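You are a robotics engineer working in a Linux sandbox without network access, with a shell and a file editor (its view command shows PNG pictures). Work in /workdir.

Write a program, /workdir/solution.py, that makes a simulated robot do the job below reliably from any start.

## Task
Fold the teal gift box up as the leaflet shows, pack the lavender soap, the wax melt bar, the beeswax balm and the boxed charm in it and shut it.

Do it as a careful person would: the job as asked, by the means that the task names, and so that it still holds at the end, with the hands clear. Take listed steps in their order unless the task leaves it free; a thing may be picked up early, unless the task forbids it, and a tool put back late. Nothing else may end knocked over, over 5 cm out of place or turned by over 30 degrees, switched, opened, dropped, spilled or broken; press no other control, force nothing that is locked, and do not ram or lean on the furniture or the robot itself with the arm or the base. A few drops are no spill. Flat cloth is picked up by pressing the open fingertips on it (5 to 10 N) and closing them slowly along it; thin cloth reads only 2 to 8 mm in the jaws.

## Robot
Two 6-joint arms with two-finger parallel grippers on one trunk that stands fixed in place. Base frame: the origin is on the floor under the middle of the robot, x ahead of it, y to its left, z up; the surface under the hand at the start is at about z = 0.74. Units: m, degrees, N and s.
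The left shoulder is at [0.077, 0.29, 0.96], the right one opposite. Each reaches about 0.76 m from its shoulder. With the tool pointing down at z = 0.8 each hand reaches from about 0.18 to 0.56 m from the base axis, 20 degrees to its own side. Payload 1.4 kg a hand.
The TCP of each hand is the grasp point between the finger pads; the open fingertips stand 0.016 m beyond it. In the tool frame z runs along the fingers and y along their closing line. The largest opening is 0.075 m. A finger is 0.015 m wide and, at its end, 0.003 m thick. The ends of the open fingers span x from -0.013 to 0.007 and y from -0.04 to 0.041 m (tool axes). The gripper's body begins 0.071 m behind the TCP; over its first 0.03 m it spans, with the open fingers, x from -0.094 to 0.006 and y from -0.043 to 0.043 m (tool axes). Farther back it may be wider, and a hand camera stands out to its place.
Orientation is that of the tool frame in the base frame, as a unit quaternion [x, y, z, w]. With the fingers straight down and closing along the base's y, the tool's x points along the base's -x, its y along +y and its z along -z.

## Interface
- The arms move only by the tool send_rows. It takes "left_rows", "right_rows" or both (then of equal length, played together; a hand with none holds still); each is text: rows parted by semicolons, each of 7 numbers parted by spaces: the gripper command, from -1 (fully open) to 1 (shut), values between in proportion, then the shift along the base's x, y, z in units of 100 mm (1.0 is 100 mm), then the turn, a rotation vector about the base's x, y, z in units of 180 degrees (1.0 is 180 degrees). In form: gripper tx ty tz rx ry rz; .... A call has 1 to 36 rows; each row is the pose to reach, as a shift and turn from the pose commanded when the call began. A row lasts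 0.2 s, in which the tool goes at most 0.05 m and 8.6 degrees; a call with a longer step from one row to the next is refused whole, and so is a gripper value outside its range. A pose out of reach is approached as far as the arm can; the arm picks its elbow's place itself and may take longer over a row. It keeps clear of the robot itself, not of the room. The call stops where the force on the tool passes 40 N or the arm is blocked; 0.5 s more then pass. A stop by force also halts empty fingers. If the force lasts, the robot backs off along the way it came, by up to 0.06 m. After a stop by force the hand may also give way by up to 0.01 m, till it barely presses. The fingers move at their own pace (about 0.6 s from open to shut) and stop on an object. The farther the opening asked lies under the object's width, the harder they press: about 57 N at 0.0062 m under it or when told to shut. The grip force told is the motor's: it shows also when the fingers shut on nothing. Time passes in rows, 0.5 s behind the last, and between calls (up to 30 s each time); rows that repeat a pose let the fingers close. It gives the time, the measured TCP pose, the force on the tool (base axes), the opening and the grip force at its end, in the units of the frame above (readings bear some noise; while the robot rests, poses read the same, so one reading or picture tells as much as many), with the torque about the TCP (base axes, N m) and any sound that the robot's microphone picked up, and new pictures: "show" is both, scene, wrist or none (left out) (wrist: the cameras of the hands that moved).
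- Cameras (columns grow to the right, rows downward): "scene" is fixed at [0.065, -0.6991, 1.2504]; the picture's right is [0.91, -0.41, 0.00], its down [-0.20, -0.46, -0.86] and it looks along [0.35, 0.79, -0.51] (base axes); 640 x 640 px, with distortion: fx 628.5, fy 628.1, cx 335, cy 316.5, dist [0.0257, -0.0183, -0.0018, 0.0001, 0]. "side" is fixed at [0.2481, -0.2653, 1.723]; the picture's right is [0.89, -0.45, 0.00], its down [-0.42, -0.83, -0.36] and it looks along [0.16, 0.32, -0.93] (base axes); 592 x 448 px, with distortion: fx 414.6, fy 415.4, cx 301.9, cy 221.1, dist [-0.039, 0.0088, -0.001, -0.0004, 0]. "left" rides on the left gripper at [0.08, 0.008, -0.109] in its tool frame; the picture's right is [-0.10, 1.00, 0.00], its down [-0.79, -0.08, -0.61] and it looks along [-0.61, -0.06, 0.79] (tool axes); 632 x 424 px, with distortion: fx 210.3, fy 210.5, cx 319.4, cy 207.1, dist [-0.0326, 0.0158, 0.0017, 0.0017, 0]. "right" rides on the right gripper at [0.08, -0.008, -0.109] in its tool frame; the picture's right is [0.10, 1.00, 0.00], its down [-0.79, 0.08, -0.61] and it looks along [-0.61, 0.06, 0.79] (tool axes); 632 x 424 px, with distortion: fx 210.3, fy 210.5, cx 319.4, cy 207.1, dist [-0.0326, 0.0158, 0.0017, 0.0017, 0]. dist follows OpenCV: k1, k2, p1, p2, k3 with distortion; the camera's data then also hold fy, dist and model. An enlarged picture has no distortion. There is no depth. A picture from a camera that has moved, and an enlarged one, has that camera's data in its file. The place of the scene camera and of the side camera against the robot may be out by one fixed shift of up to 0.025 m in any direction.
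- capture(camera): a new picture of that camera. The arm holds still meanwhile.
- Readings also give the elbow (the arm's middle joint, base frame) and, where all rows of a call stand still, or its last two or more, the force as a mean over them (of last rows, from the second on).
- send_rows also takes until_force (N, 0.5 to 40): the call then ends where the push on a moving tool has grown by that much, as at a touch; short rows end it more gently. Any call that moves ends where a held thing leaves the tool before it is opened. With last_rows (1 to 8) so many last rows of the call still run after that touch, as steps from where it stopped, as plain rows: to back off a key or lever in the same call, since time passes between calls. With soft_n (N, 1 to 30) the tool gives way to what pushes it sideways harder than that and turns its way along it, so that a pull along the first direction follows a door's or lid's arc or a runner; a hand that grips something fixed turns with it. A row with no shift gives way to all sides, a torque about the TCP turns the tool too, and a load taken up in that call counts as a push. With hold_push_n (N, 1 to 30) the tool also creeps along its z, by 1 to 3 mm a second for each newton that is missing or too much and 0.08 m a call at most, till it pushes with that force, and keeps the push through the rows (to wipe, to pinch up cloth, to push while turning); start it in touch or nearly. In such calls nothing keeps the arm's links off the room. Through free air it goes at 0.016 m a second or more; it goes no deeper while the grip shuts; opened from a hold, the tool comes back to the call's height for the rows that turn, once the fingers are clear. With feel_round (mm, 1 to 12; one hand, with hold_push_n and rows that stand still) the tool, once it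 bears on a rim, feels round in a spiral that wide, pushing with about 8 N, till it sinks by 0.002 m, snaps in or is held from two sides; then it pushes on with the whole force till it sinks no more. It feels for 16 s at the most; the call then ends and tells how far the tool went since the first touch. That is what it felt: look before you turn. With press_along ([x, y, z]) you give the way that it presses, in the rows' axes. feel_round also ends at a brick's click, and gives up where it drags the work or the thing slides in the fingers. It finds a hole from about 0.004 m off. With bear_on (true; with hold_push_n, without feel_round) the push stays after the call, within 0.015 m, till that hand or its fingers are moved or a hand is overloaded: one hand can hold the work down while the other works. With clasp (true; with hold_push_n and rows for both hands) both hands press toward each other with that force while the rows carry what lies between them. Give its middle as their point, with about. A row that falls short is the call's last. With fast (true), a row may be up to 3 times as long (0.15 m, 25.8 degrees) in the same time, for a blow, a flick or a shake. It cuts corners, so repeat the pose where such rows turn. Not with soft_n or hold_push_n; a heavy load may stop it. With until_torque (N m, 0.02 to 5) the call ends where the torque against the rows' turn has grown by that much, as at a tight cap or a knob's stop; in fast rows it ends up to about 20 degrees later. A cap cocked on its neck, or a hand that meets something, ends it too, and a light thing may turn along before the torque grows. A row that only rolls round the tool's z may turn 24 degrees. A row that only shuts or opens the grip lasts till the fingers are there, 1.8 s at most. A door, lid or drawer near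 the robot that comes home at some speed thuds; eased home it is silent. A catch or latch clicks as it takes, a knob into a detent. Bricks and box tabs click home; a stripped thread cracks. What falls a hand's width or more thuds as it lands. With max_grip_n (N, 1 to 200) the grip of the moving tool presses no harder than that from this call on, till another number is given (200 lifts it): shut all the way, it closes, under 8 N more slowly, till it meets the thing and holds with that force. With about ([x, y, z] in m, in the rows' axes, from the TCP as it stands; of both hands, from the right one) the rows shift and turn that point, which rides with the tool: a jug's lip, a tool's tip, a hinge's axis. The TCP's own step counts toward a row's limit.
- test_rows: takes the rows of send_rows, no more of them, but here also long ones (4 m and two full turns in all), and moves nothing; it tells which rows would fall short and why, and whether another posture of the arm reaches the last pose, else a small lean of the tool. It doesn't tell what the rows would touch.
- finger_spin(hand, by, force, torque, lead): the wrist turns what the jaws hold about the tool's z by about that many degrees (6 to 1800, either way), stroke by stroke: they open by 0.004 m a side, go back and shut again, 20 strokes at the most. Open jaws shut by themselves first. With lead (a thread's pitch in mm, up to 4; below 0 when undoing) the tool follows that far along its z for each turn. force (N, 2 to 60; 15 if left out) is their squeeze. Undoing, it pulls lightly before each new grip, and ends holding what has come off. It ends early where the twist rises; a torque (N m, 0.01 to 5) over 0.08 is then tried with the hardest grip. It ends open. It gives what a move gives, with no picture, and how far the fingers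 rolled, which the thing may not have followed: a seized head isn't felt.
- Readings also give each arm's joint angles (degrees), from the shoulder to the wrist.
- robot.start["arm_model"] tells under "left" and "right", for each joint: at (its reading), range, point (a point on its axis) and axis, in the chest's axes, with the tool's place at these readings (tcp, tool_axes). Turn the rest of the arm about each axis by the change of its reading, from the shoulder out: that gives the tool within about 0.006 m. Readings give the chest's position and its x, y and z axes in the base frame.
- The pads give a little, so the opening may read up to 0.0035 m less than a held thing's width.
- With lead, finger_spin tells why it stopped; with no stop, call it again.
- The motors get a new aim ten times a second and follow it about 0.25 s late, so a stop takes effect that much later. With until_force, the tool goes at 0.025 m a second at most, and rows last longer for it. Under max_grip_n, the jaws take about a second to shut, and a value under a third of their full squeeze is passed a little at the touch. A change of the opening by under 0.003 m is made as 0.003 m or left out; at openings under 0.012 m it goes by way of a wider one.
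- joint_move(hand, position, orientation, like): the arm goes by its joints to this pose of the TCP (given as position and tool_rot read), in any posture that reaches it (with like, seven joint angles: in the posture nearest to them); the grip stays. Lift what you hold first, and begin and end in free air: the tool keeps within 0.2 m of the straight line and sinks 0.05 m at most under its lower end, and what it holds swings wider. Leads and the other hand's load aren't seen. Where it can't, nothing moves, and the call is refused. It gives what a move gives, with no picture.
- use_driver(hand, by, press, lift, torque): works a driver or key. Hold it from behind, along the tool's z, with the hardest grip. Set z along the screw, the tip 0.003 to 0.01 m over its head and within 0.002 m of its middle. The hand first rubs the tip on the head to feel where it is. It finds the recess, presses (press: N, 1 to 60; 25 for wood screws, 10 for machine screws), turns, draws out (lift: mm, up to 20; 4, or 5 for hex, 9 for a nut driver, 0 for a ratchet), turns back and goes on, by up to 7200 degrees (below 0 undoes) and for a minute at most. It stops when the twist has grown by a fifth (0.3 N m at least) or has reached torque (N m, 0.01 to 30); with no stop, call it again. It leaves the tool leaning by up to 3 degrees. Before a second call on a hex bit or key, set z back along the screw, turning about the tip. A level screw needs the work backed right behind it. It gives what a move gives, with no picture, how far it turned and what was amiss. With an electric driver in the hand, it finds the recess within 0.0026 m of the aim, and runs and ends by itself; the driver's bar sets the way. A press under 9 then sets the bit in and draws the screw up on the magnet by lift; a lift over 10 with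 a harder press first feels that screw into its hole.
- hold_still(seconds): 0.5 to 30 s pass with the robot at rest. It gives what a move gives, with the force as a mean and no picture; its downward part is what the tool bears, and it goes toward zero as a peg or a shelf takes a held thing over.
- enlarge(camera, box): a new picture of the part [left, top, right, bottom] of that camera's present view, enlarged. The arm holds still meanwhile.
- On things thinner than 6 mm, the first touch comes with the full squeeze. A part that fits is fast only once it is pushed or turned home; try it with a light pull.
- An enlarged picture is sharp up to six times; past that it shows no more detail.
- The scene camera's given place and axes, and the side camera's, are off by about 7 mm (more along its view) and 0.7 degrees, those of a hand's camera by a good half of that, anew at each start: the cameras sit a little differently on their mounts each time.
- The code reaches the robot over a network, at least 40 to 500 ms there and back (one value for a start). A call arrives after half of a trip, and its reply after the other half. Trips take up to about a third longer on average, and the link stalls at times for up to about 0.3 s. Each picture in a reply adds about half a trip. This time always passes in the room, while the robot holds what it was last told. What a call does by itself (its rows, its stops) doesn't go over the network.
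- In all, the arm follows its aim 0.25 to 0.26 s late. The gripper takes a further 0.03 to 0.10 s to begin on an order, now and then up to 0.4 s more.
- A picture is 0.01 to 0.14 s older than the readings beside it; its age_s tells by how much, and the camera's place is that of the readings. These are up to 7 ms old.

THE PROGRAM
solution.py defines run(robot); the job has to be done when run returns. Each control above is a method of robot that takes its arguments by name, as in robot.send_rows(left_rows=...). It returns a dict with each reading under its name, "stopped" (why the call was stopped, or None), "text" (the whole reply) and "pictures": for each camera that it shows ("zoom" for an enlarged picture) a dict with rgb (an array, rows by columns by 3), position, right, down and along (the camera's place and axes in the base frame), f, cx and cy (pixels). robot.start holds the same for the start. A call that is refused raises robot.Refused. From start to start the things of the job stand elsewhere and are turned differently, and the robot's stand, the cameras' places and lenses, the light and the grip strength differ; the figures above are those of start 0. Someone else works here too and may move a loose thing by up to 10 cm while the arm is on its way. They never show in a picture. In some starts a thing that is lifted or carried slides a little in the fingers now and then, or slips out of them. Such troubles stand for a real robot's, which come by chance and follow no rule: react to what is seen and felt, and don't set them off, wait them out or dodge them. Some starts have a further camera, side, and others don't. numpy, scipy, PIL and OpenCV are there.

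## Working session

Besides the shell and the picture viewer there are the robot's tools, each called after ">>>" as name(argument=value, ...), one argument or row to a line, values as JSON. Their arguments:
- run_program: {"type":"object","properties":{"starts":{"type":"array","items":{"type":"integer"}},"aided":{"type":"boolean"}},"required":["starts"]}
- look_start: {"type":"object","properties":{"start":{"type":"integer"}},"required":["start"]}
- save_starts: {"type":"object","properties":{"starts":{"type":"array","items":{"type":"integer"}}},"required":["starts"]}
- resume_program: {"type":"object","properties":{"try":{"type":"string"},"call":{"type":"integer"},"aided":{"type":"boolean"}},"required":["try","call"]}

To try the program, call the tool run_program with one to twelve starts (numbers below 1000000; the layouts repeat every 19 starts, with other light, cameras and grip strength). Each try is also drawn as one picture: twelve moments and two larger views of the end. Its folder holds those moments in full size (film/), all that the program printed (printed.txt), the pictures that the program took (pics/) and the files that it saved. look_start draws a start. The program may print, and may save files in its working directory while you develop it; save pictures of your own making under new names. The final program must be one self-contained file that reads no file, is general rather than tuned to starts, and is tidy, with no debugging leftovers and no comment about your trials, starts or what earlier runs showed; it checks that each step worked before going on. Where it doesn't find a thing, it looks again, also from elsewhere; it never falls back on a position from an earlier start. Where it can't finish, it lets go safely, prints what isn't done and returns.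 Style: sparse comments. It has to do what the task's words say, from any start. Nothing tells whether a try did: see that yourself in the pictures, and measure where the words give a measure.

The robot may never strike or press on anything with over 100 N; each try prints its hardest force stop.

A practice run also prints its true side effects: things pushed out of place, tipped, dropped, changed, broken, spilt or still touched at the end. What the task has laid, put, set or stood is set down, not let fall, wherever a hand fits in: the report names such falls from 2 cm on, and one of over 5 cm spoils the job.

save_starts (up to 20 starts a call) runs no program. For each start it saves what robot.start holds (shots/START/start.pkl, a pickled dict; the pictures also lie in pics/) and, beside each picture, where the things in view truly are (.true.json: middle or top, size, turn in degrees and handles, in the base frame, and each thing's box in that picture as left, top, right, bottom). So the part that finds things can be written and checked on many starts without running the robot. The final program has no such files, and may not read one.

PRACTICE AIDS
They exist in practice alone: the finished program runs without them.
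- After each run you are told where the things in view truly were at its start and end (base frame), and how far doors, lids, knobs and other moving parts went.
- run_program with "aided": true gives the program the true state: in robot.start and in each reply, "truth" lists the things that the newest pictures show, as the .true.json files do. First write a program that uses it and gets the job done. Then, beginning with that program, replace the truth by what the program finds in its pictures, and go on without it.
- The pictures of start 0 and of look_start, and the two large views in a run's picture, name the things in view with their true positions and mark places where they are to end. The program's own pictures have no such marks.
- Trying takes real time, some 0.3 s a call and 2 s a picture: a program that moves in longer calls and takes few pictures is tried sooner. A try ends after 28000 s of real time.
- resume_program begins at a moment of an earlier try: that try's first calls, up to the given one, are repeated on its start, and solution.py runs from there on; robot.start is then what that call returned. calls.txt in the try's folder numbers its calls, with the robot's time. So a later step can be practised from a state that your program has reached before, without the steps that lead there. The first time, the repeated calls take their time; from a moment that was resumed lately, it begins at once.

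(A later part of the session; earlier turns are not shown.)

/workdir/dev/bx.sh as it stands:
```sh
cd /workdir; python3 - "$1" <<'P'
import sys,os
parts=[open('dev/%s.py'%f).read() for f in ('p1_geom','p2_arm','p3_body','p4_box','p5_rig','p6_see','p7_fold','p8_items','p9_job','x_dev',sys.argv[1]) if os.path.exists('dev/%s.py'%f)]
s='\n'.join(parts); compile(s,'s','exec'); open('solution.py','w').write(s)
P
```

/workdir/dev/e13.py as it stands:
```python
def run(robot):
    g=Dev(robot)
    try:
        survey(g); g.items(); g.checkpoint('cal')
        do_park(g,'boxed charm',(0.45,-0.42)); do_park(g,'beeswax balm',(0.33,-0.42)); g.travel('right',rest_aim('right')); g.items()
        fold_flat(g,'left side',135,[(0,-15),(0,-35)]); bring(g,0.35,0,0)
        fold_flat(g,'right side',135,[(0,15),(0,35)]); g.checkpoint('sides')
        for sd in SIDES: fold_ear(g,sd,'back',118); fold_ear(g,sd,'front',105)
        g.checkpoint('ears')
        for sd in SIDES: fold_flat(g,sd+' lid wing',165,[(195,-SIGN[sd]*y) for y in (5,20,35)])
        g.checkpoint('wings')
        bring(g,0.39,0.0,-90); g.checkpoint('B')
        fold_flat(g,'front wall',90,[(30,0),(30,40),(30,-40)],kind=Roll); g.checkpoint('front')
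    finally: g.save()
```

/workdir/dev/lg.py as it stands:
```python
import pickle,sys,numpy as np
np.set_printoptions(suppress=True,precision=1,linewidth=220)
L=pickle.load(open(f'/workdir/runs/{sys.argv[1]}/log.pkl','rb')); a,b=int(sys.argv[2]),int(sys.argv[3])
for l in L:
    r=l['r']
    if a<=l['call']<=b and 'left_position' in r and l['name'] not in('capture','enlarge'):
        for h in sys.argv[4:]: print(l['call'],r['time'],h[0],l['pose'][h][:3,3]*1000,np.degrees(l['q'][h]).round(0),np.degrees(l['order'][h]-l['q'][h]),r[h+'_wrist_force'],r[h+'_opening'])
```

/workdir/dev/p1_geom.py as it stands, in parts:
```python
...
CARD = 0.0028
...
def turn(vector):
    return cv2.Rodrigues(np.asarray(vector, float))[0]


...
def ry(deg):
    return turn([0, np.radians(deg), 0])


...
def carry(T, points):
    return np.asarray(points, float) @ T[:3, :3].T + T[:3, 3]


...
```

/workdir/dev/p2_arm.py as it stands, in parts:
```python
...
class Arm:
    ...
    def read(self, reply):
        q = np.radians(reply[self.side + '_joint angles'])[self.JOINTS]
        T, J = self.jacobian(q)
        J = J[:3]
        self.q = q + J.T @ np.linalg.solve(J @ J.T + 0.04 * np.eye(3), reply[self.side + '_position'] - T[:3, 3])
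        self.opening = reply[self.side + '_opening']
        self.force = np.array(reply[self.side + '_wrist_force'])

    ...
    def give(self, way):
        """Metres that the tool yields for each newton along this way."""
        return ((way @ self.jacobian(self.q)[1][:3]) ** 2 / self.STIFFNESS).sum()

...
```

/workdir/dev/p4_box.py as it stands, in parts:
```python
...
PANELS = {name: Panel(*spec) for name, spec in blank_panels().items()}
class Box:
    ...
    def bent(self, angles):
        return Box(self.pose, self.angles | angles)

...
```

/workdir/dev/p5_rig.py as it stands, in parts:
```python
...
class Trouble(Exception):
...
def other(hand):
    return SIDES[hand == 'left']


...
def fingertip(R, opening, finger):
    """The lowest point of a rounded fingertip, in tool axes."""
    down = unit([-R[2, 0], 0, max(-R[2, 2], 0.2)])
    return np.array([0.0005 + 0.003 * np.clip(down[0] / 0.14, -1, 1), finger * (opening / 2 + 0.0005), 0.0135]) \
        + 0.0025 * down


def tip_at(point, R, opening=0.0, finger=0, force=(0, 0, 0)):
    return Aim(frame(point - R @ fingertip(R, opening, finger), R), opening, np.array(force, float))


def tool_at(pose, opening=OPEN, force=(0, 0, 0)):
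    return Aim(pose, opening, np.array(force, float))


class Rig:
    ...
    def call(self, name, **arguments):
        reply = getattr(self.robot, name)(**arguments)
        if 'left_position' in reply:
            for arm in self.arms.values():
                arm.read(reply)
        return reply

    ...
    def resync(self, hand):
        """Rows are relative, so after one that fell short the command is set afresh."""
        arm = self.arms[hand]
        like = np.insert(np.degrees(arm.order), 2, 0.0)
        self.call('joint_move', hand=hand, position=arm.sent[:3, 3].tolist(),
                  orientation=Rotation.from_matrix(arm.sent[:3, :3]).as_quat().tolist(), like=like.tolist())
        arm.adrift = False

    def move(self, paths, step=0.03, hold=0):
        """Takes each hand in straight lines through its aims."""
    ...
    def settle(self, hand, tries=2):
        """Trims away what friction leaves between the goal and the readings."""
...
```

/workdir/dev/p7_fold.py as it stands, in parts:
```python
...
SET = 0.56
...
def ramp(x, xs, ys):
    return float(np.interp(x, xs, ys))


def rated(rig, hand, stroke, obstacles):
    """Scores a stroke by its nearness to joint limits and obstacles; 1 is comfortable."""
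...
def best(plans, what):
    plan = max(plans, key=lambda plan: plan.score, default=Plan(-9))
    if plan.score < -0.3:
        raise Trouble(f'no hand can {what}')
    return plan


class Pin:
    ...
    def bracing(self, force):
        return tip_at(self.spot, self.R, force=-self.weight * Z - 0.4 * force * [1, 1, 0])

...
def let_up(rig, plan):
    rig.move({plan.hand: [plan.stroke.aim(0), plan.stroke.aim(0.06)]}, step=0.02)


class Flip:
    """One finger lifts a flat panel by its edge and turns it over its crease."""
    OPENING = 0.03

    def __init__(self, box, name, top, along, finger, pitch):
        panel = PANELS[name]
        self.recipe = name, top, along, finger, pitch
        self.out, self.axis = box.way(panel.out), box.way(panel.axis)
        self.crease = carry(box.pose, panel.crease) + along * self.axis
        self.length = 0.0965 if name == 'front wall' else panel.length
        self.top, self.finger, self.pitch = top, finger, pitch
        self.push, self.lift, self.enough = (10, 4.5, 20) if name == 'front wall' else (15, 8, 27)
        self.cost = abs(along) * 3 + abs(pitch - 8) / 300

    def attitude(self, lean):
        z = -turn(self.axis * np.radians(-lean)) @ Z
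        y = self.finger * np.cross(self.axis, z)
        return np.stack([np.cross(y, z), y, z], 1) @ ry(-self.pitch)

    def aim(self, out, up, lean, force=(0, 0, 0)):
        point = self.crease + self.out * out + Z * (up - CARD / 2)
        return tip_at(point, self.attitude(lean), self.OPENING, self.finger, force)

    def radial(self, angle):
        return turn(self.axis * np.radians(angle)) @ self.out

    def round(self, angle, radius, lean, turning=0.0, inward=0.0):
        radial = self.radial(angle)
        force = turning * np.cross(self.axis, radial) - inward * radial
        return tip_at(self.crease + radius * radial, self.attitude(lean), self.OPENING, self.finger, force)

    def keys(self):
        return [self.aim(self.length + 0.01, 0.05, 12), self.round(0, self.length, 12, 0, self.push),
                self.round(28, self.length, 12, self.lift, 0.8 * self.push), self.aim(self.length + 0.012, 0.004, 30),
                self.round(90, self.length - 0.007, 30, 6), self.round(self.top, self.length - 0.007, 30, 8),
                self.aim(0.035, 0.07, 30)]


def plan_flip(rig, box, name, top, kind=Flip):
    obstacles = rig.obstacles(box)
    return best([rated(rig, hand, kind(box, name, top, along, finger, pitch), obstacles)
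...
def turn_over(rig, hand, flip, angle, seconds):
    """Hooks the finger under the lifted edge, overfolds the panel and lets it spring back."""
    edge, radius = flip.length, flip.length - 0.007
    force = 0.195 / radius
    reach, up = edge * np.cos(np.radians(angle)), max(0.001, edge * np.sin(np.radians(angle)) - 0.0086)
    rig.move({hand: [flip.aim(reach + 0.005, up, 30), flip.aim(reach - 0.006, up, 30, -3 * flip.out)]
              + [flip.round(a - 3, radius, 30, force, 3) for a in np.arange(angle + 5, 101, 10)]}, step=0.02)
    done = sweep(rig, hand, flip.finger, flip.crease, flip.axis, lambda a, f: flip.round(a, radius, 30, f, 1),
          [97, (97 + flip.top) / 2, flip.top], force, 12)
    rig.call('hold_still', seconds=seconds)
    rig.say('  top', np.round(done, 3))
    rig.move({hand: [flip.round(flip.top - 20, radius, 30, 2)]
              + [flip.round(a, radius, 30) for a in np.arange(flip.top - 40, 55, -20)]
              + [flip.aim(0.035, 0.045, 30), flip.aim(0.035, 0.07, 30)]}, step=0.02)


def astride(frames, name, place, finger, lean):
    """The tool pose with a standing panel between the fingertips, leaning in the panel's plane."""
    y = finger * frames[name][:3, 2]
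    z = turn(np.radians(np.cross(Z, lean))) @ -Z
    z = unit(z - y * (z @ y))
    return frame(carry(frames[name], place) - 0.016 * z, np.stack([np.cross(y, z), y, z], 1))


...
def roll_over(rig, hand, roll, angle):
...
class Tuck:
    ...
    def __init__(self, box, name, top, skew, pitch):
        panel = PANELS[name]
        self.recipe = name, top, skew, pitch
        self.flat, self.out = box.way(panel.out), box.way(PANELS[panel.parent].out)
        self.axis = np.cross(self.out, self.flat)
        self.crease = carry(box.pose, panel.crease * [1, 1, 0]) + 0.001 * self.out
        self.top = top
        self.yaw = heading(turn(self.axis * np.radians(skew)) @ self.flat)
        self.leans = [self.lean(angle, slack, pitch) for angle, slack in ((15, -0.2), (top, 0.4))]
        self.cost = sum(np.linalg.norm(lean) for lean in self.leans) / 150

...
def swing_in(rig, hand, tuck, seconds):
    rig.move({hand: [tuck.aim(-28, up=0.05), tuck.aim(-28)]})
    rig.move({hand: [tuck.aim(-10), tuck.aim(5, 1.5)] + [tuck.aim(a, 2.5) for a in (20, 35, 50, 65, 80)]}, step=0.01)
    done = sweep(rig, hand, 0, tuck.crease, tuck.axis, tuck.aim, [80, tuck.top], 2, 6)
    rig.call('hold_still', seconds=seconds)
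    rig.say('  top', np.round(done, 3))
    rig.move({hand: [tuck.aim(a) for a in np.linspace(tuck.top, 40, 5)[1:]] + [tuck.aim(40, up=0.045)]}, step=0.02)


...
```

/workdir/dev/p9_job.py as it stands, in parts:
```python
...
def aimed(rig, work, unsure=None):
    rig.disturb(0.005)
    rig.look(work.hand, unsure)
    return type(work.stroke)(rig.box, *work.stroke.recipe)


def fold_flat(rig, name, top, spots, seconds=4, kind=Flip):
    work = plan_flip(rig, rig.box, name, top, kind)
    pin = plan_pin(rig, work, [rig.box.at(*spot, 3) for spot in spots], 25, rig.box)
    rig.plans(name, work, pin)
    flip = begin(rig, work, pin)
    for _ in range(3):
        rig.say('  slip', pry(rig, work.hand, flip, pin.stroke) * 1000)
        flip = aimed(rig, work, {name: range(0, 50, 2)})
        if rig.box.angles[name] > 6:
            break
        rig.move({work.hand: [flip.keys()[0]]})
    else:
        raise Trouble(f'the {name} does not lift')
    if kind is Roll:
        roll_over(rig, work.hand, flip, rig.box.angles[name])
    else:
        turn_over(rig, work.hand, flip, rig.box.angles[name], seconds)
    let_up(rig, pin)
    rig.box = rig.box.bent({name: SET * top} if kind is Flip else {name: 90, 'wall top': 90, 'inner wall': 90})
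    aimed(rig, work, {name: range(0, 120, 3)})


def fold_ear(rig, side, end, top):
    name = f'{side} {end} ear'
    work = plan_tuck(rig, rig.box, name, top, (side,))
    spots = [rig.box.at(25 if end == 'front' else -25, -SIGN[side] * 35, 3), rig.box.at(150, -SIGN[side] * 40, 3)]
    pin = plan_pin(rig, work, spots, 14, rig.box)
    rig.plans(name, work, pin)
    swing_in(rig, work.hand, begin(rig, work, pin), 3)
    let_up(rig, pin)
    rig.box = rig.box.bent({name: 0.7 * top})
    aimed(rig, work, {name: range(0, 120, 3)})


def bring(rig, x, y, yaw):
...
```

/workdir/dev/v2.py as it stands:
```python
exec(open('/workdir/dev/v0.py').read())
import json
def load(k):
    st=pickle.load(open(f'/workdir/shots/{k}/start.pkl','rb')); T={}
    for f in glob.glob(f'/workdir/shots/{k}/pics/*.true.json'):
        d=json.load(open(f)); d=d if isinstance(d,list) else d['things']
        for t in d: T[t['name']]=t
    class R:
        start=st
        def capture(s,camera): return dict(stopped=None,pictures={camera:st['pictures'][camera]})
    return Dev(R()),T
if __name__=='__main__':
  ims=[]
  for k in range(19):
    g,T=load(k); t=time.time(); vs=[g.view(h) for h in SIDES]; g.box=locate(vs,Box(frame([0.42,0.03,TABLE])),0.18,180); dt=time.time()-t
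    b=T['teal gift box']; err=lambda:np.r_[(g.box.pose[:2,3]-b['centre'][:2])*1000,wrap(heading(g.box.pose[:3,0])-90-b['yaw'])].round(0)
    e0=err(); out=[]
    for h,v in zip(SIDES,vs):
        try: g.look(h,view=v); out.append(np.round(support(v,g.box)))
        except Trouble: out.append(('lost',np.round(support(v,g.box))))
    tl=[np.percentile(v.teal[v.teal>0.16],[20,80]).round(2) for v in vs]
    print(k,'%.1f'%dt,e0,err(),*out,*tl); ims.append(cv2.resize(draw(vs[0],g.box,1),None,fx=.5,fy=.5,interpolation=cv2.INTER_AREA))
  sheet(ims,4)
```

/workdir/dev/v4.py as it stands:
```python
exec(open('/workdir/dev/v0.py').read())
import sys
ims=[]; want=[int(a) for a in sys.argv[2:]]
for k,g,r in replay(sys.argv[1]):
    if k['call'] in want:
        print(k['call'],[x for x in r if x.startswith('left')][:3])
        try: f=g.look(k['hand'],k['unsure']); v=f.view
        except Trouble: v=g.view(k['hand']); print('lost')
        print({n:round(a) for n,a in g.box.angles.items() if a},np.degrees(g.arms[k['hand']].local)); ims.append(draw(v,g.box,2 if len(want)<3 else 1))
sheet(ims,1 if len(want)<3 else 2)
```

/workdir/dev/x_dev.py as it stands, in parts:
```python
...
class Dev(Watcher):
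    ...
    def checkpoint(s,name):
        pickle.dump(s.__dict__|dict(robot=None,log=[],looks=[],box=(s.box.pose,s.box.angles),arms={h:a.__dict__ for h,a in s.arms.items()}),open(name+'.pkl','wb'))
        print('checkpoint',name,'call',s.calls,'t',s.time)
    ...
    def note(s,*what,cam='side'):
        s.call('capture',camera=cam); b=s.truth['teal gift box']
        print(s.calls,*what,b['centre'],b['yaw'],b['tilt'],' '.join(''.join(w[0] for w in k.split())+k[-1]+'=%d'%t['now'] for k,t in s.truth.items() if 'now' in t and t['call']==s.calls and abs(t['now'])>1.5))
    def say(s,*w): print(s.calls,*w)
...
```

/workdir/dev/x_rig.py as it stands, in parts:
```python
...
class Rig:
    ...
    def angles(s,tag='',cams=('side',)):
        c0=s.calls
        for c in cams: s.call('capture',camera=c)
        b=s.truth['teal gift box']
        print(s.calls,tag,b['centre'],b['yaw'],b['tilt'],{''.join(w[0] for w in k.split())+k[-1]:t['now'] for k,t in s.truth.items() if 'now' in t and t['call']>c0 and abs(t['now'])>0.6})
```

```bash
cd /workdir; python3 - <<'E'
s=open('dev/p7_fold.py').read()
a=s.index('class Flip:'); b=s.index('def astride(')
new='''class Flip:
    """One finger lifts a flat panel by its edge and turns it over its crease."""
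    OPENING = 0.03
    DEPTH = 0.007

    def __init__(self, box, name, top, along, finger, pitch):
        panel = PANELS[name]
        self.recipe = name, top, along, finger, pitch
        self.out, self.axis = box.way(panel.out), box.way(panel.axis)
        self.crease = carry(box.pose, panel.crease) + along * self.axis
        self.length = 0.0965 if name == 'front wall' else panel.length
        self.radius = self.length - self.DEPTH
        self.top, self.finger, self.pitch = top, finger, pitch
        self.push, self.lift, self.enough = (10, 4.5, 18) if name == 'front wall' else (15, 6.5, 22)
        self.cost = abs(along) * 3 + abs(pitch - 8) / 300

    def attitude(self, lean):
        z = -turn(self.axis * np.radians(-lean)) @ Z
        y = self.finger * np.cross(self.axis, z)
        return np.stack([np.cross(y, z), y, z], 1) @ ry(-self.pitch)

    def radial(self, angle):
        return turn(self.axis * np.radians(angle)) @ self.out

    def way(self, angle):
        return self.radial(angle + 90)

    def place(self, out, up, force=(0, 0, 0), lean=12):
        point = self.crease + self.out * out + Z * (up - CARD / 2)
        return tip_at(point, self.attitude(lean), self.OPENING, self.finger, force)

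    def prying(self, angle, force):
        return self.place(self.length * np.cos(np.radians(angle)), self.length * np.sin(np.radians(angle)), force)

    def aim(self, angle, force=0.0, back=0.0):
        lean = ramp(angle, [25, 60], [12, 30])
        point = self.length * self.radial(angle) - self.DEPTH * self.radial(max(angle, 90 - lean))
        push = force * (self.way(angle) - ramp(angle, [10, 30, 60], [1.5, 0.8, 0.15]) * self.radial(angle))
        return self.place(point @ self.out + back, max(point[2] + CARD / 2, 0.0005), push, lean)

    def keys(self):
        return [self.place(self.length + 0.01, 0.05), self.prying(0, -self.push * self.out),
                self.prying(28, self.lift * self.way(20) - 0.8 * self.push * self.radial(20)), self.aim(10, back=0.012),
                self.aim(90, 6), self.aim(self.top, 8), self.place(0.035, 0.07, lean=30)]


def plan_flip(rig, box, name, top, kind=Flip):
    obstacles = rig.obstacles(box)
    return best([rated(rig, hand, kind(box, name, top, along, finger, pitch), obstacles)
                 for hand in SIDES for finger in (-1, 1) for along in (0, -0.025, 0.025)
                 for pitch in (8, 15, 22, 29, 35)], 'fold the ' + name)


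def pry(rig, hand, flip, pin):
    """Presses the pad against the cut edge and rolls the panel off the table; gives the angle at which it rests."""
    def braced(aims, step):
        rig.move({hand: aims, other(hand): [pin.bracing(aim.force) for aim in aims]}, step)

    def felt():
        tip = rig.tip(hand, flip.finger) - flip.crease
        return tip @ out, tip[2] + CARD / 2

    edge, out = flip.length, flip.out
    rig.move({hand: [flip.place(edge + 0.009, 0.01)]})
    rig.settle(hand)
    braced([flip.place(edge + 0.005, 0), flip.place(edge + 0.005, 0, -3 * Z), flip.place(edge, 0, -3 * out - 3 * Z),
            flip.place(edge, 0, -flip.push * out - 2 * Z)], 0.005)
    reach, up = felt()
    rig.say('  slip', np.round([reach - edge, up], 4) * 1000)
    angle, lift, caught = 0, flip.lift, abs(reach - edge) < 0.009
    if caught:
        flip.crease = flip.crease + (reach - edge) * out + up * Z
    for _ in range(8 * caught):
        push = min(max(flip.push, 1.8 * lift) * ramp(angle, [5, 25], [1, 0.8]), 18)
        braced([flip.prying(min(angle + 10, flip.enough + 3), lift * flip.way(angle + 4) - push * flip.radial(angle + 4))],
               0.003)
        reach, up = felt()
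        caught = np.hypot(reach, up) > edge - 0.009
        last, angle = angle, np.degrees(np.arctan2(up, reach)) if caught else angle
        rig.say('  pry', round(lift, 1), round(angle), np.round([reach, up], 4) * 1000, rig.arms[hand].force)
        if angle > flip.enough or not caught:
            break
        lift = min(lift + 1.5 * (angle < last + 5), 2 * flip.lift)
    if caught:
        braced([flip.place(reach + 0.005, up), flip.place(edge + 0.012, 0.6 * up)], 0.015)
    else:
        braced([flip.place(reach, 0.045), flip.place(edge + 0.012, 0.04)], 0.015)
    return 0.4 * angle


def sweep(rig, hand, stroke, start, force, most):
    """Leads a fold on in short steps, pushing harder where the fingertip trails; gives the angle reached."""
    goal = angle = start
    for _ in range(14):
        last, goal = goal, min(max(angle + 22, goal), stroke.top)
        rig.move({hand: [stroke.aim(a, force) for a in np.linspace(last, goal, 4)[1:]]}, step=0.02)
        trail, way = tip_of(stroke.aim(goal), stroke.finger) - rig.tip(hand, stroke.finger), stroke.way(goal)
        lag = trail @ way
        rig.say('  sweep', round(goal), round(force, 1), np.round([lag, trail @ np.cross(way, stroke.axis)], 4) * 1000)
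        if np.linalg.norm(trail - max(lag, 0) * way) > 0.022:
            return None
        angle = goal - np.degrees(lag / stroke.radius)
        if goal == stroke.top and lag < 0.0015:
            break
        force = float(np.clip(force + 0.7 * lag / rig.arms[hand].give(way), 0, most))
    return angle


def turn_over(rig, hand, flip, angle, seconds):
    """Hooks the finger under the lifted edge, overfolds the panel and lets it spring back."""
    rig.move({hand: [flip.aim(angle, back=0.012), flip.aim(angle), flip.aim(angle + 2, 3)]}, step=0.008)
    if sweep(rig, hand, flip, angle + 2, 3.5, 12) is None:
        tip = rig.tip(hand, flip.finger) - flip.crease
        rig.move({hand: [flip.place(tip @ flip.out, 0.06, lean=30), flip.place(0.035, 0.07, lean=30)]})
        return
    rig.call('hold_still', seconds=seconds)
    rig.move({hand: [flip.aim(flip.top - 20, 2)] + [flip.aim(a) for a in np.arange(flip.top - 40, 55, -20)]
              + [flip.place(0.035, 0.045, lean=30), flip.place(0.035, 0.07, lean=30)]}, step=0.02, hold=2)


'''
s=s[:a]+new+s[b:]
s=s.replace('''        self.top = top
        self.yaw =''','''        self.top, self.finger, self.radius = top, 0, 0.036
        self.yaw =''')
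s=s.replace("    done = sweep(rig, hand, 0, tuck.crease, tuck.axis, tuck.aim, [80, tuck.top], 2, 6)\n","    sweep(rig, hand, tuck, 80, 2, 6)\n").replace("    rig.say('  top', np.round(done, 3))\n","")
s=s.replace("[tuck.aim(40, up=0.045)]}, step=0.02)","[tuck.aim(40, up=0.045)]}, step=0.02, hold=2)")
open('dev/p7_fold.py','w').write(s)
s=open('dev/p5_rig.py').read()
s=s.replace('''def tool_at(''','''def tip_of(aim, finger=0):
    return carry(aim.pose, fingertip(aim.pose[:3, :3], aim.opening, finger))


def tool_at(''')
s=s.replace('''        arm = self.arms[hand]
        pose = arm.pose()
        return carry(pose, fingertip(pose[:3, :3], arm.opening, finger))
''','''        return tip_of(tool_at(self.arms[hand].pose(), self.arms[hand].opening), finger)
''')
open('dev/p5_rig.py','w').write(s)
s=open('dev/p9_job.py').read()
a=s.index("    for _ in range(3):\n        rig.say('  slip'"); b=s.index("def fold_ear")
s=s[:a]+'''    for _ in range(3):
        angle = rig.box.angles[name]
        if angle < 8:
            angle = pry(rig, work.hand, flip, pin.stroke)
        if kind is Roll:
            rig.note('pried')
            roll_over(rig, work.hand, flip, angle)
            break
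        if angle > 4:
            turn_over(rig, work.hand, flip, angle, seconds)
            rig.box = rig.box.bent({name: SET * top})
        flip = aimed(rig, work, {name: range(0, 120, 3)})
        if rig.box.angles[name] > 0.5 * top:
            break
        rig.move({work.hand: [flip.keys()[0]]})
    else:
        raise Trouble(f'the {name} does not stay up')
    let_up(rig, pin)


'''+s[b:]
open('dev/p9_job.py','w').write(s)
s=open('dev/e13.py').read().replace('bring(g,0.35,0,0)','bring(g,0.375,0,0)').replace("        fold_flat(g,'front wall',90,[(30,0),(30,40),(30,-40)],kind=Roll); g.checkpoint('front')\n","")
open('dev/e13.py','w').write(s)
E
sh dev/bx.sh e13; python3 dev/v2.py | tail -19
```

```text
12 1.3 [ 5.  2. -4.] [ 4. 10.  1.] [ 57. 212.] [121. 257.] [0.4  0.45] [0.34 0.41]
2  look l 232/238  
2  look r 217/222  
13 1.3 [ 7. -6.  2.] [1. 0. 0.] [ 51. 242.] [172. 216.] [0.38 0.44] [0.37 0.43]
2  look l 219/233  
2  look r 207/212  
14 1.2 [ -2. -11.  -1.] [  1. -11.  -2.] [103. 239.] [ 67. 212.] [0.35 0.41] [0.38 0.43]
2  look l 248/274  
2  look r 250/253  
15 1.1 [15.  0. -1.] [2. 3. 0.] [  6. 249.] [154. 253.] [0.38 0.44] [0.39 0.44]
2  look l 241/247  
2  look r 194/207  
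16 1.1 [ 9. -4.  2.] [-4.  4.  1.] [239. 249.] [ 48. 196.] [0.38 0.43] [0.4  0.44]
2  look l 248/259  
2  look r 174/188  
17 1.1 [ -1. -19.   0.] [ 8. -3.  0.] [123. 257.] [ 24. 203.] [0.39 0.45] [0.38 0.43]
2  look l 250/257  
2  look r 206/216  
18 1.3 [ 1. -3.  1.] [ 3. -6.  0.] [ 57. 262.] [125. 219.] [0.37 0.42] [0.38 0.43]
```

>>> run_program(
  starts=[6,11],
  aided=true,
)

```text
start 6: the program crashed; ended at 300 s after 161 calls; force stops 0; side effects: gw box lid is still touched; picture: runs/034_start6/film.png
truly, at the start (base frame, m): teal gift box middle [0.386, -0.015, 0.741], turned -100.0 degrees; lavender soap middle [0.34, 0.211, 0.749], turned -44.0 degrees; teal gift box inside top [0.388, -0.015, 0.743], turned -100.0 degrees; wax melt bar middle [0.445, 0.23, 0.748], turned -3.0 degrees; beeswax balm middle [0.358, -0.214, 0.749], turned -13.0 degrees; boxed charm middle [0.567, -0.224, 0.748], turned -34.0 degrees; teal gift box right front ear middle [0.267, -0.11, 0.741], turned to -0.0 degrees (shut 90.0, open 0.0); teal gift box left front ear middle [0.305, 0.115, 0.741], turned to -0.0 degrees (shut 90.0, open 0.0); teal gift box right side middle [0.367, -0.127, 0.741], turned to 0.0 degrees (shut 90.0, open 0.0); teal gift box left side middle [0.406, 0.098, 0.741], turned to 0.0 degrees (shut 90.0, open 0.0); teal gift box front wall middle [0.288, 0.002, 0.741], turned to -0.0 degrees (shut 90.0, open 0.0); teal gift box wall top middle [0.263, 0.006, 0.741], turned to -0.0 degrees (shut 90.0, open 0.0); teal gift box inner wall middle [0.238, 0.011, 0.741], turned to -0.0 degrees (shut 90.0, open 0.0); teal gift box right back ear middle [0.464, -0.144, 0.741], turned to 0.0 degrees (shut 90.0, open 0.0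); teal gift box left back ear middle [0.503, 0.081, 0.741], turned to 0.0 degrees (shut 90.0, open 0.0); teal gift box back wall middle [0.484, -0.032, 0.741], turned to -0.0 degrees (shut 90.0, open 0.0)
truly, at the end (base frame, m): teal gift box middle [0.367, -0.002, 0.742], turned -91.0 degrees; lavender soap middle [0.34, 0.211, 0.749], turned -44.0 degrees; teal gift box inside top [0.368, -0.002, 0.743], turned -91.0 degrees; wax melt bar middle [0.445, 0.23, 0.748], turned -3.0 degrees; beeswax balm middle [0.332, -0.417, 0.749], turned -14.0 degrees; boxed charm middle [0.449, -0.419, 0.748], turned -35.0 degrees; teal gift box lid middle [0.56, -0.004, 0.741], turned to 0.0 degrees (shut 90.0, open 0.0); teal gift box right lid wing middle [0.562, -0.108, 0.742], turned to 0.1 degrees (shut 90.0, open 0.0); teal gift box left lid wing middle [0.564, 0.1, 0.742], turned to 0.1 degrees (shut 90.0, open 0.0); teal gift box back wall middle [0.466, -0.003, 0.741], turned to -0.0 degrees (shut 90.0, open 0.0); teal gift box lid flap middle [0.65, -0.005, 0.741], turned to 0.0 degrees (shut 90.0, open 0.0); teal gift box right back ear middle [0.442, -0.074, 0.768], turned to 84.5 degrees (shut 90.0, open 0.0); teal gift box left back ear middle [0.444, 0.068, 0.768], turned to 82.7 degrees (shut 90.0, open 0.0); teal gift box right side middle [0.366, -0.098, 0.764], turned to 79.3 degrees (shut 90.0, open 0.0); teal gift box left side middle [0.368, 0.094, 0.764], turned to 79.2 degrees (shut 90.0, open 0.0); leaflet middle [0.837, 0.039, 0.873], turned -89.0 degrees
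truly, parts that move: teal gift box right front ear turns from 90 (shut) to 0 (open) degrees: -0 at the start, -10.8 to 132.7 on the way, 76.5 at the end; teal gift box left front ear turns from 90 (shut) to 0 (open) degrees: -0 at the start, -8.9 to 139.7 on the way, 80.7 at the end; teal gift box right side turns from 90 (shut) to 0 (open) degrees: 0 at the start, 0 to 139.6 on the way, 79.3 at the end; teal gift box left side turns from 90 (shut) to 0 (open) degrees: 0 at the start, 0 to 138.7 on the way, 79.2 at the end; teal gift box front wall turns from 90 (shut) to 0 (open) degrees: -0 at the start, -0 to -0 on the way, 0 at the end; teal gift box wall top turns from 90 (shut) to 0 (open) degrees: -0 at the start, -0 to -0 on the way, -0 at the end; teal gift box inner wall turns from 90 (shut) to 0 (open) degrees: -0 at the start, -0 to -0 on the way, -0 at the end; teal gift box right back ear turns from 90 (shut) to 0 (open) degrees: 0 at the start, -10.7 to 148 on the way, 84.5 at the end
ook r 168/179 [2 4 0] 
84   slip [-4.1  2.1]
85   pry 6.5 15 [43.8 11.7] [ -1.  -14.9  -3.7]
86   pry 6.5 27 [40.9 20.5] [ -2.3 -14.7  -0.7]
89   sweep 35 3.5 [ 8.  -3.2]
90   sweep 45 4.8 [ 8.8 -2.9]
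91   sweep 54 6.1 [-0.2 -2.8]
92   sweep 76 6.1 [-0.4 -1.5]
93   sweep 99 6.0 [-4.   0.7]
94   sweep 126 5.2 [-1.4  2. ]
95   sweep 135 4.5 [2.1 2.7]
96   sweep 135 5.6 [0.9 2.5]
99  look r 168/175 [1 2 0] rse=81/82~1
checkpoint sides call 100 t 174.3
left back ear left 0.92 (-75, array([-0.,  0.,  0.])) pin 0.79 14 [150. -40.] [ 0.14  0.42 -0.9 ]
105  look l 113/115 [2 3 0] 
108   sweep 102 2 [-2.8  0.8]
109   sweep 118 1.8 [-1.5  3.7]
113  look l 129/144 [3 5 1] lber=82/83~1
left front ear left 0.76 (-120, array([-0.,  0.,  0.])) pin 0.98 14 [ 25. -35.] [-0.07  0.16 -0.98]
119  look l 144/149 [4 1 0] 
122   sweep 102 2 [-9.5 -5.3]
123   sweep 105 0.9 [-7.5 -5.1]
127  look l 174/189 [5 2 1] lfer=79/81~1
right back ear right 0.92 (-75, array([-0., -0.,  0.])) pin 0.8 14 [150.  40.] [ 0.11 -0.42 -0.9 ]
133  look r 127/130 [-2  4  1] 
136   sweep 102 2 [-5.5  0.8]
137   sweep 118 1.5 [-3.4  1.2]
141  look r 148/154 [-1  2  0] rber=83/84~1
right front ear right 0.71 (-120, array([-0., -0.,  0.])) pin 0.98 14 [25. 35.] [-0.08 -0.16 -0.98]
147  look r 160/163 [2 7 0] 
150   sweep 102 2 [-7.9 -4.6]
151   sweep 105 1.0 [-5.9 -4. ]
155  look r 213/231 [3 6 0] rfer=76/76~1
checkpoint ears call 155 t 285.8
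left lid wing left 0.98 (0, 1) pin 0.73 18 [195. -35.] [ 0.22  0.24 -0.95]
Traceback (most recent call last):
  File "solution.py", line 1366, in run
    for sd in SIDES: fold_flat(g,sd+' lid wing',165,[(195,-SIGN[sd]*y) for y in (5,20,35)])
                     ~~~~~~~~~^^^^^^^^^^^^^^^^^^^^^^^^^^^^^^^^^^^^^^^^^^^^^^^^^^^^^^^^^^^^^
  File "solution.py", line 1254, in fold_flat
    flip = begin(rig, work, pin)
  File "solution.py", line 1241, in begin
    return aimed(rig, work)
  File "solution.py", line 1246, in aimed
    rig.look(work.hand, unsure)
    ~~~~~~~~^^^^^^^^^^^^^^^^^^^
  File "solution.py", line 1338, in look
    fit=super().look(hand,unsure,view); t=s.truth.get('teal gift box'); e=''
  File "solution.py", line 798, in look
    raise Trouble('the box is not seen where it should be')
<run_path>.Trouble: the box is not seen where it should be

start 11: the program crashed; ended at 304 s after 169 calls; force stops 0; side effects: gw box lid is still touched; picture: runs/034_start11/film.png
truly, at the start (base frame, m): teal gift box middle [0.321, -0.014, 0.741], turned -98.0 degrees; lavender soap middle [0.537, 0.291, 0.749], turned 97.0 degrees; teal gift box inside top [0.323, -0.014, 0.743], turned -98.0 degrees; wax melt bar middle [0.45, 0.259, 0.748], turned 10.0 degrees; beeswax balm middle [0.235, -0.243, 0.749], turned 24.0 degrees; boxed charm middle [0.4, -0.397, 0.748], turned -47.0 degrees; teal gift box right side middle [0.305, -0.127, 0.741], turned to 0.0 degrees (shut 90.0, open 0.0); teal gift box left side middle [0.337, 0.099, 0.741], turned to 0.0 degrees (shut 90.0, open 0.0); teal gift box left front ear middle [0.236, 0.113, 0.741], turned to -0.0 degrees (shut 90.0, open 0.0); teal gift box right back ear middle [0.403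, -0.141, 0.741], turned to 0.0 degrees (shut 90.0, open 0.0); teal gift box right front ear middle [0.204, -0.113, 0.741], turned to -0.0 degrees (shut 90.0, open 0.0); teal gift box left back ear middle [0.435, 0.085, 0.741], turned to 0.0 degrees (shut 90.0, open 0.0); teal gift box front wall middle [0.223, 0.0, 0.741], turned to -0.0 degrees (shut 90.0, open 0.0); teal gift box wall top middle [0.197, 0.004, 0.741], turned to -0.0 degrees (shut 90.0, open 0.0); teal gift box back wall middle [0.419, -0.028, 0.741], turned to -0.0 degrees (shut 90.0, open 0.0); teal gift box inner wall middle [0.172, 0.007, 0.741], turned to -0.0 degrees (shut 90.0, open 0.0)
truly, at the end (base frame, m): teal gift box middle [0.373, -0.003, 0.742], turned -90.0 degrees; lavender soap middle [0.537, 0.291, 0.749], turned 97.0 degrees; teal gift box inside top [0.375, -0.003, 0.743], turned -90.0 degrees; wax melt bar middle [0.45, 0.259, 0.748], turned 10.0 degrees; beeswax balm middle [0.331, -0.417, 0.749], turned 24.0 degrees; boxed charm middle [0.453, -0.417, 0.748], turned -46.0 degrees; teal gift box lid middle [0.567, -0.004, 0.741], turned to 0.0 degrees (shut 90.0, open 0.0); teal gift box right lid wing middle [0.569, -0.108, 0.742], turned to 0.1 degrees (shut 90.0, open 0.0); teal gift box back wall middle [0.473, -0.004, 0.741], turned to -0.0 degrees (shut 90.0, open 0.0); teal gift box lid flap middle [0.656, -0.005, 0.741], turned to 0.0 degrees (shut 90.0, open 0.0); teal gift box right back ear middle [0.45, -0.075, 0.768], turned to 82.7 degrees (shut 90.0, open 0.0); teal gift box left lid wing middle [0.57, 0.1, 0.742], turned to 0.6 degrees (shut 90.0, open 0.0); teal gift box left back ear middle [0.448, 0.067, 0.768], turned to 88.0 degrees (shut 90.0, open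 0.0); teal gift box right side middle [0.373, -0.099, 0.764], turned to 79.1 degrees (shut 90.0, open 0.0); teal gift box left side middle [0.374, 0.092, 0.764], turned to 79.2 degrees (shut 90.0, open 0.0); leaflet middle [0.804, 0.023, 0.873], turned -89.0 degrees
truly, parts that move: teal gift box right side turns from 90 (shut) to 0 (open) degrees: 0 at the start, 0 to 139.1 on the way, 79.1 at the end; teal gift box left side turns from 90 (shut) to 0 (open) degrees: 0 at the start, 0 to 139.2 on the way, 79.2 at the end; teal gift box left front ear turns from 90 (shut) to 0 (open) degrees: -0 at the start, -10 to 132 on the way, 75.8 at the end; teal gift box right back ear turns from 90 (shut) to 0 (open) degrees: 0 at the start, -9.7 to 145.5 on the way, 82.7 at the end; teal gift box right front ear turns from 90 (shut) to 0 (open) degrees: -0 at the start, -9.7 to 133.3 on the way, 76.8 at the end; teal gift box left back ear turns from 90 (shut) to 0 (open) degrees: 0 at the start, -9.9 to 154.7 on the way, 88 at the end; teal gift box front wall turns from 90 (shut) to 0 (open) degrees: -0 at the start, -0 to 0.1 on the way, 0.1 at the end; teal gift box wall top turns from 90 (shut) to 0 (open) degrees: -0 at the start, -0.1 to -0 on the way, -0.1 at the end
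157/160 [-1  0 -1] rse=80/81~1
checkpoint sides call 100 t 168.8
left back ear left 0.92 (-75, array([-0.,  0.,  0.])) pin 0.88 14 [150. -40.] [ 0.15  0.25 -0.96]
105  look l 112/117 [-4  3 -1] 
108   sweep 102 2 [-2.6  1.6]
109   sweep 118 1.8 [-4.6  2.4]
113  look l 140/155 [-4  5 -1] lber=86/88~1
left front ear left 0.76 (-120, array([-0.,  0.,  0.])) pin 0.98 14 [ 25. -35.] [-0.07  0.16 -0.98]
119  look l 151/154 [-2 -1 -1] 
122   sweep 102 2 [-7.4 -3.7]
123   sweep 105 1.1 [-5.4 -3.3]
127  look l 183/194 [ 0  0 -1] lfer=75/76~1
right back ear right 0.92 (-75, array([-0., -0.,  0.])) pin 0.8 14 [150.  40.] [ 0.11 -0.42 -0.9 ]
133  look r 117/118 [-1  2 -1] 
136   sweep 102 2 [-4.7  0.6]
137   sweep 118 1.6 [-3.4  2.6]
141  look r 145/156 [-3  0 -1] rber=82/83~1
right front ear right 0.76 (-120, array([-0., -0.,  0.])) pin 0.98 14 [25. 35.] [-0.08 -0.15 -0.98]
147  look r 158/161 [ 1  1 -1] 
150   sweep 102 2 [-6.7 -2.8]
151   sweep 105 1.2 [-4.7 -2.8]
155  look r 198/213 [ 1 -1 -1] rfer=75/77~1
checkpoint ears call 155 t 279.8
left lid wing left 0.98 (0, 1) pin 0.78 17 [195. -20.] [ 0.22  0.24 -0.95]
161  look l 103/107 [-2  2 -1] 
165   slip [-6.8  2. ]
166   pry 6.5 8 [36.5  5.4] [-3.8 15.9 -1.2]
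167   pry 6.5 18 [35.2 11.7] [-3.1 16.2 -3.2]
168   pry 6.5 19 [35.6 12.2] [-2.6 15.3 -3.1]
169   pry 8.0 148 [-66.   41.1] [-1.2 -3.  -1.9]
Traceback (most recent call last):
  File "solution.py", line 1366, in run
    for sd in SIDES: fold_flat(g,sd+' lid wing',165,[(195,-SIGN[sd]*y) for y in (5,20,35)])
                     ~~~~~~~~~^^^^^^^^^^^^^^^^^^^^^^^^^^^^^^^^^^^^^^^^^^^^^^^^^^^^^^^^^^^^^
  File "solution.py", line 1258, in fold_flat
    angle = pry(rig, work.hand, flip, pin.stroke)
  File "solution.py", line 1023, in pry
    braced([flip.place(reach + 0.005, up), flip.place(edge + 0.012, 0.6 * up)], 0.015)
    ~~~~~~^^^^^^^^^^^^^^^^^^^^^^^^^^^^^^^^^^^^^^^^^^^^^^^^^^^^^^^^^^^^^^^^^^^^^^^^^^^^
  File "solution.py", line 995, in braced
    rig.move({hand: aims, other(hand): [pin.bracing(aim.force) for aim in aims]}, step)
    ~~~~~~~~^^^^^^^^^^^^^^^^^^^^^^^^^^^^^^^^^^^^^^^^^^^^^^^^^^^^^^^^^^^^^^^^^^^^^^^^^^^
  File "solution.py", line 416, in move
    raise Trouble('a hand cannot reach there')
<run_path>.Trouble: a hand cannot reach there
```

```bash
cd /workdir; head -60 runs/034_start6/printed.txt; python3 dev/v4.py 034_start6 161; python3 dev/lg.py 034_start11 160 170 left right
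```

```text
3  look l 253/264 [7 3 2] 
4  look r 258/260 [7 3 2] 
8  look l 191/201 [7 1 0] 
10  look l 161/177 [7 1 0] 
12  look l 231/252 [6 1 0] 
14  look l 134/137 [6 2 0] 
18  look r 149/177 [5 2 0] 
21  look r 157/170 [4 2 0] 
23  look r 259/274 [3 2 0] 
25  look r 178/184 [3 2 0] 
checkpoint cal call 27 t 47.4
boxed charm 0.0366
beeswax balm 0.0462
left side left 1.0 (0, 1) pin 0.89 24 [  0. -15.] [ 0.1   0.14 -0.98]
46  look l 131/158 [5 1 0] 
50   slip [-3.5  2.5]
51   pry 6.5 17 [43.4 13.3] [ 2.1 14.2 -3.1]
52   pry 6.5 25 [41.6 19. ] [ 2.2 15.8 -2.5]
55   sweep 34 3.5 [10.6 -4.2]
56   sweep 40 5.3 [12.5 -3.8]
57   sweep 44 7.3 [ 4.5 -5.1]
58   sweep 59 7.9 [-13.6   0.8]
59   sweep 101 6.1 [-4.2 -0.4]
60   sweep 129 5.2 [-0.9  0.6]
61   sweep 135 4.9 [1.6 0.9]
62   sweep 135 5.5 [0.9 0.9]
65  look l 156/173 [6 4 0] lse=81/81~1
66 haul left left side 1.0
69  look l 143/193 [5 2 0] 
71   grip 0.0023
75  look l 162/200 [7 1 0] 
right side right 1.0 (0, -1) pin 0.89 24 [ 0. 15.] [ 0.06 -0.16 -0.98]
80  look r 168/179 [2 4 0] 
84   slip [-4.1  2.1]
85   pry 6.5 15 [43.8 11.7] [ -1.  -14.9  -3.7]
86   pry 6.5 27 [40.9 20.5] [ -2.3 -14.7  -0.7]
89   sweep 35 3.5 [ 8.  -3.2]
90   sweep 45 4.8 [ 8.8 -2.9]
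91   sweep 54 6.1 [-0.2 -2.8]
92   sweep 76 6.1 [-0.4 -1.5]
93   sweep 99 6.0 [-4.   0.7]
94   sweep 126 5.2 [-1.4  2. ]
95   sweep 135 4.5 [2.1 2.7]
96   sweep 135 5.6 [0.9 2.5]
99  look r 168/175 [1 2 0] rse=81/82~1
checkpoint sides call 100 t 174.3
left back ear left 0.92 (-75, array([-0.,  0.,  0.])) pin 0.79 14 [150. -40.] [ 0.14  0.42 -0.9 ]
105  look l 113/115 [2 3 0] 
108   sweep 102 2 [-2.8  0.8]
109   sweep 118 1.8 [-1.5  3.7]
113  look l 129/144 [3 5 1] lber=82/83~1
left front ear left 0.76 (-120, array([-0.,  0.,  0.])) pin 0.98 14 [ 25. -35.] [-0.07  0.16 -0.98]
119  look l 144/149 [4 1 0] 
122   sweep 102 2 [-9.5 -5.3]
123   sweep 105 0.9 [-7.5 -5.1]
127  look l 174/189 [5 2 1] lfer=79/81~1
right back ear right 0.92 (-75, array([-0., -0.,  0.])) pin 0.8 14 [150.  40.] [ 0.11 -0.42 -0.9 ]
133  look r 127/130 [-2  4  1] 
136   sweep 102 2 [-5.5  0.8]
137   sweep 118 1.5 [-3.4  1.2]
161 []
lost
{'left side': 78, 'left front ear': 80, 'left back ear': 82, 'right side': 77, 'right front ear': 76, 'right back ear': 83} [0. 0. 0. 0. 0. 0.]
160 293.9 l [568.7 113.6 808. ] [17. 68. 39. 57. 82. 16.] [ 0.1  1.5 -1.7 -0.4 -0.5  0.8] [-6.2, 1.8, 0.6] 0.0313
160 293.9 r [560.8 -35.2 753.6] [21. 68. 55. 41. 80. 82.] [-0.1  7.8  4.2  5.   6.7 -1.7] [-0.3, -0.4, 21.0] 0.0
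162 295.1 l [562.  118.  771.1] [16. 68. 48. 49. 82. 16.] [-0.3  1.8 -0.1 -1.4  0.   0.7] [-0.4, 0.2, 0.7] 0.0313
162 295.1 r [560.8 -34.8 753.9] [21. 68. 55. 41. 80. 82.] [-0.1  7.8  4.2  5.   6.7 -1.7] [-0.1, -1.0, 20.5] 0.0
163 296.3 l [567.2 118.6 762.3] [16. 69. 47. 48. 82. 16.] [-0.3  1.2 -0.9 -0.4  0.4  0.7] [-2.9, -0.3, 0.3] 0.0313
163 296.3 r [560.8 -34.9 753.9] [21. 68. 55. 41. 80. 82.] [-0.1  7.8  4.2  5.   6.7 -1.7] [0.3, 0.6, 21.1] 0.0
164 297.5 l [567.2 119.  763.4] [16. 69. 47. 48. 82. 16.] [-0.3 -1.4 -1.2  1.   0.3  0.6] [1.5, 0.3, -1.8] 0.0313
164 297.5 r [560.8 -34.9 753.9] [21. 68. 55. 41. 80. 82.] [-0.1  7.8  4.2  5.   6.7 -1.7] [0.5, -0.3, 20.9] 0.0
165 300.1 l [565.5 102.6 761.3] [18. 70. 46. 48. 82. 18.] [  5.    1.7  -1.6  -4.7 -12.3   4. ] [-4.3, 15.2, 3.1] 0.0299
165 300.1 r [560.7 -29.9 755.4] [21. 68. 55. 41. 80. 82.] [ 1.6  7.4  3.7  2.7  2.3 -0.8] [-0.8, -5.8, 19.7] 0.0
166 301.6 l [566.8 101.  766.8] [18. 70. 45. 49. 82. 18.] [  5.9  -1.1  -3.9  -5.4 -13.7   5.1] [-3.8, 15.9, -1.2] 0.0302
166 301.6 r [560.6 -30.  755.4] [21. 68. 55. 41. 80. 82.] [ 1.7  7.5  3.6  2.7  2.2 -0.7] [-0.9, -7.2, 19.8] 0.0
167 302.6 l [566.9  99.6 773.1] [18. 70. 43. 50. 82. 18.] [  5.9  -2.4  -2.6  -5.9 -13.3   5.2] [-3.1, 16.2, -3.2] 0.0302
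167 302.6 r [560.7 -29.9 755.4] [21. 68. 55. 41. 80. 82.] [ 1.7  7.4  3.6  2.6  2.1 -0.7] [-2.2, -6.3, 19.8] 0.0
168 303.6 l [566.8 100.1 773.6] [18. 70. 43. 51. 82. 18.] [  5.7  -2.1  -2.8  -4.6 -12.    5. ] [-2.6, 15.3, -3.1] 0.0302
168 303.6 r [560.7 -30.2 755.4] [21. 68. 55. 41. 80. 82.] [ 1.6  7.5  3.6  2.8  2.5 -0.8] [0.6, -5.4, 20.2] 0.0
169 304.4 l [549.7   3.8 804.2] [25. 69. 41. 47. 72. 21.] [-0.7 -1.8 -0.9 -1.2 -2.4  1.4] [-1.2, -3.0, -1.9] 0.0287
169 304.4 r [560.6 -30.  755.5] [21. 68. 55. 41. 80. 82.] [ 1.7  7.5  3.6  2.8  2.4 -0.8] [-0.2, -6.3, 18.7] 0.0
```

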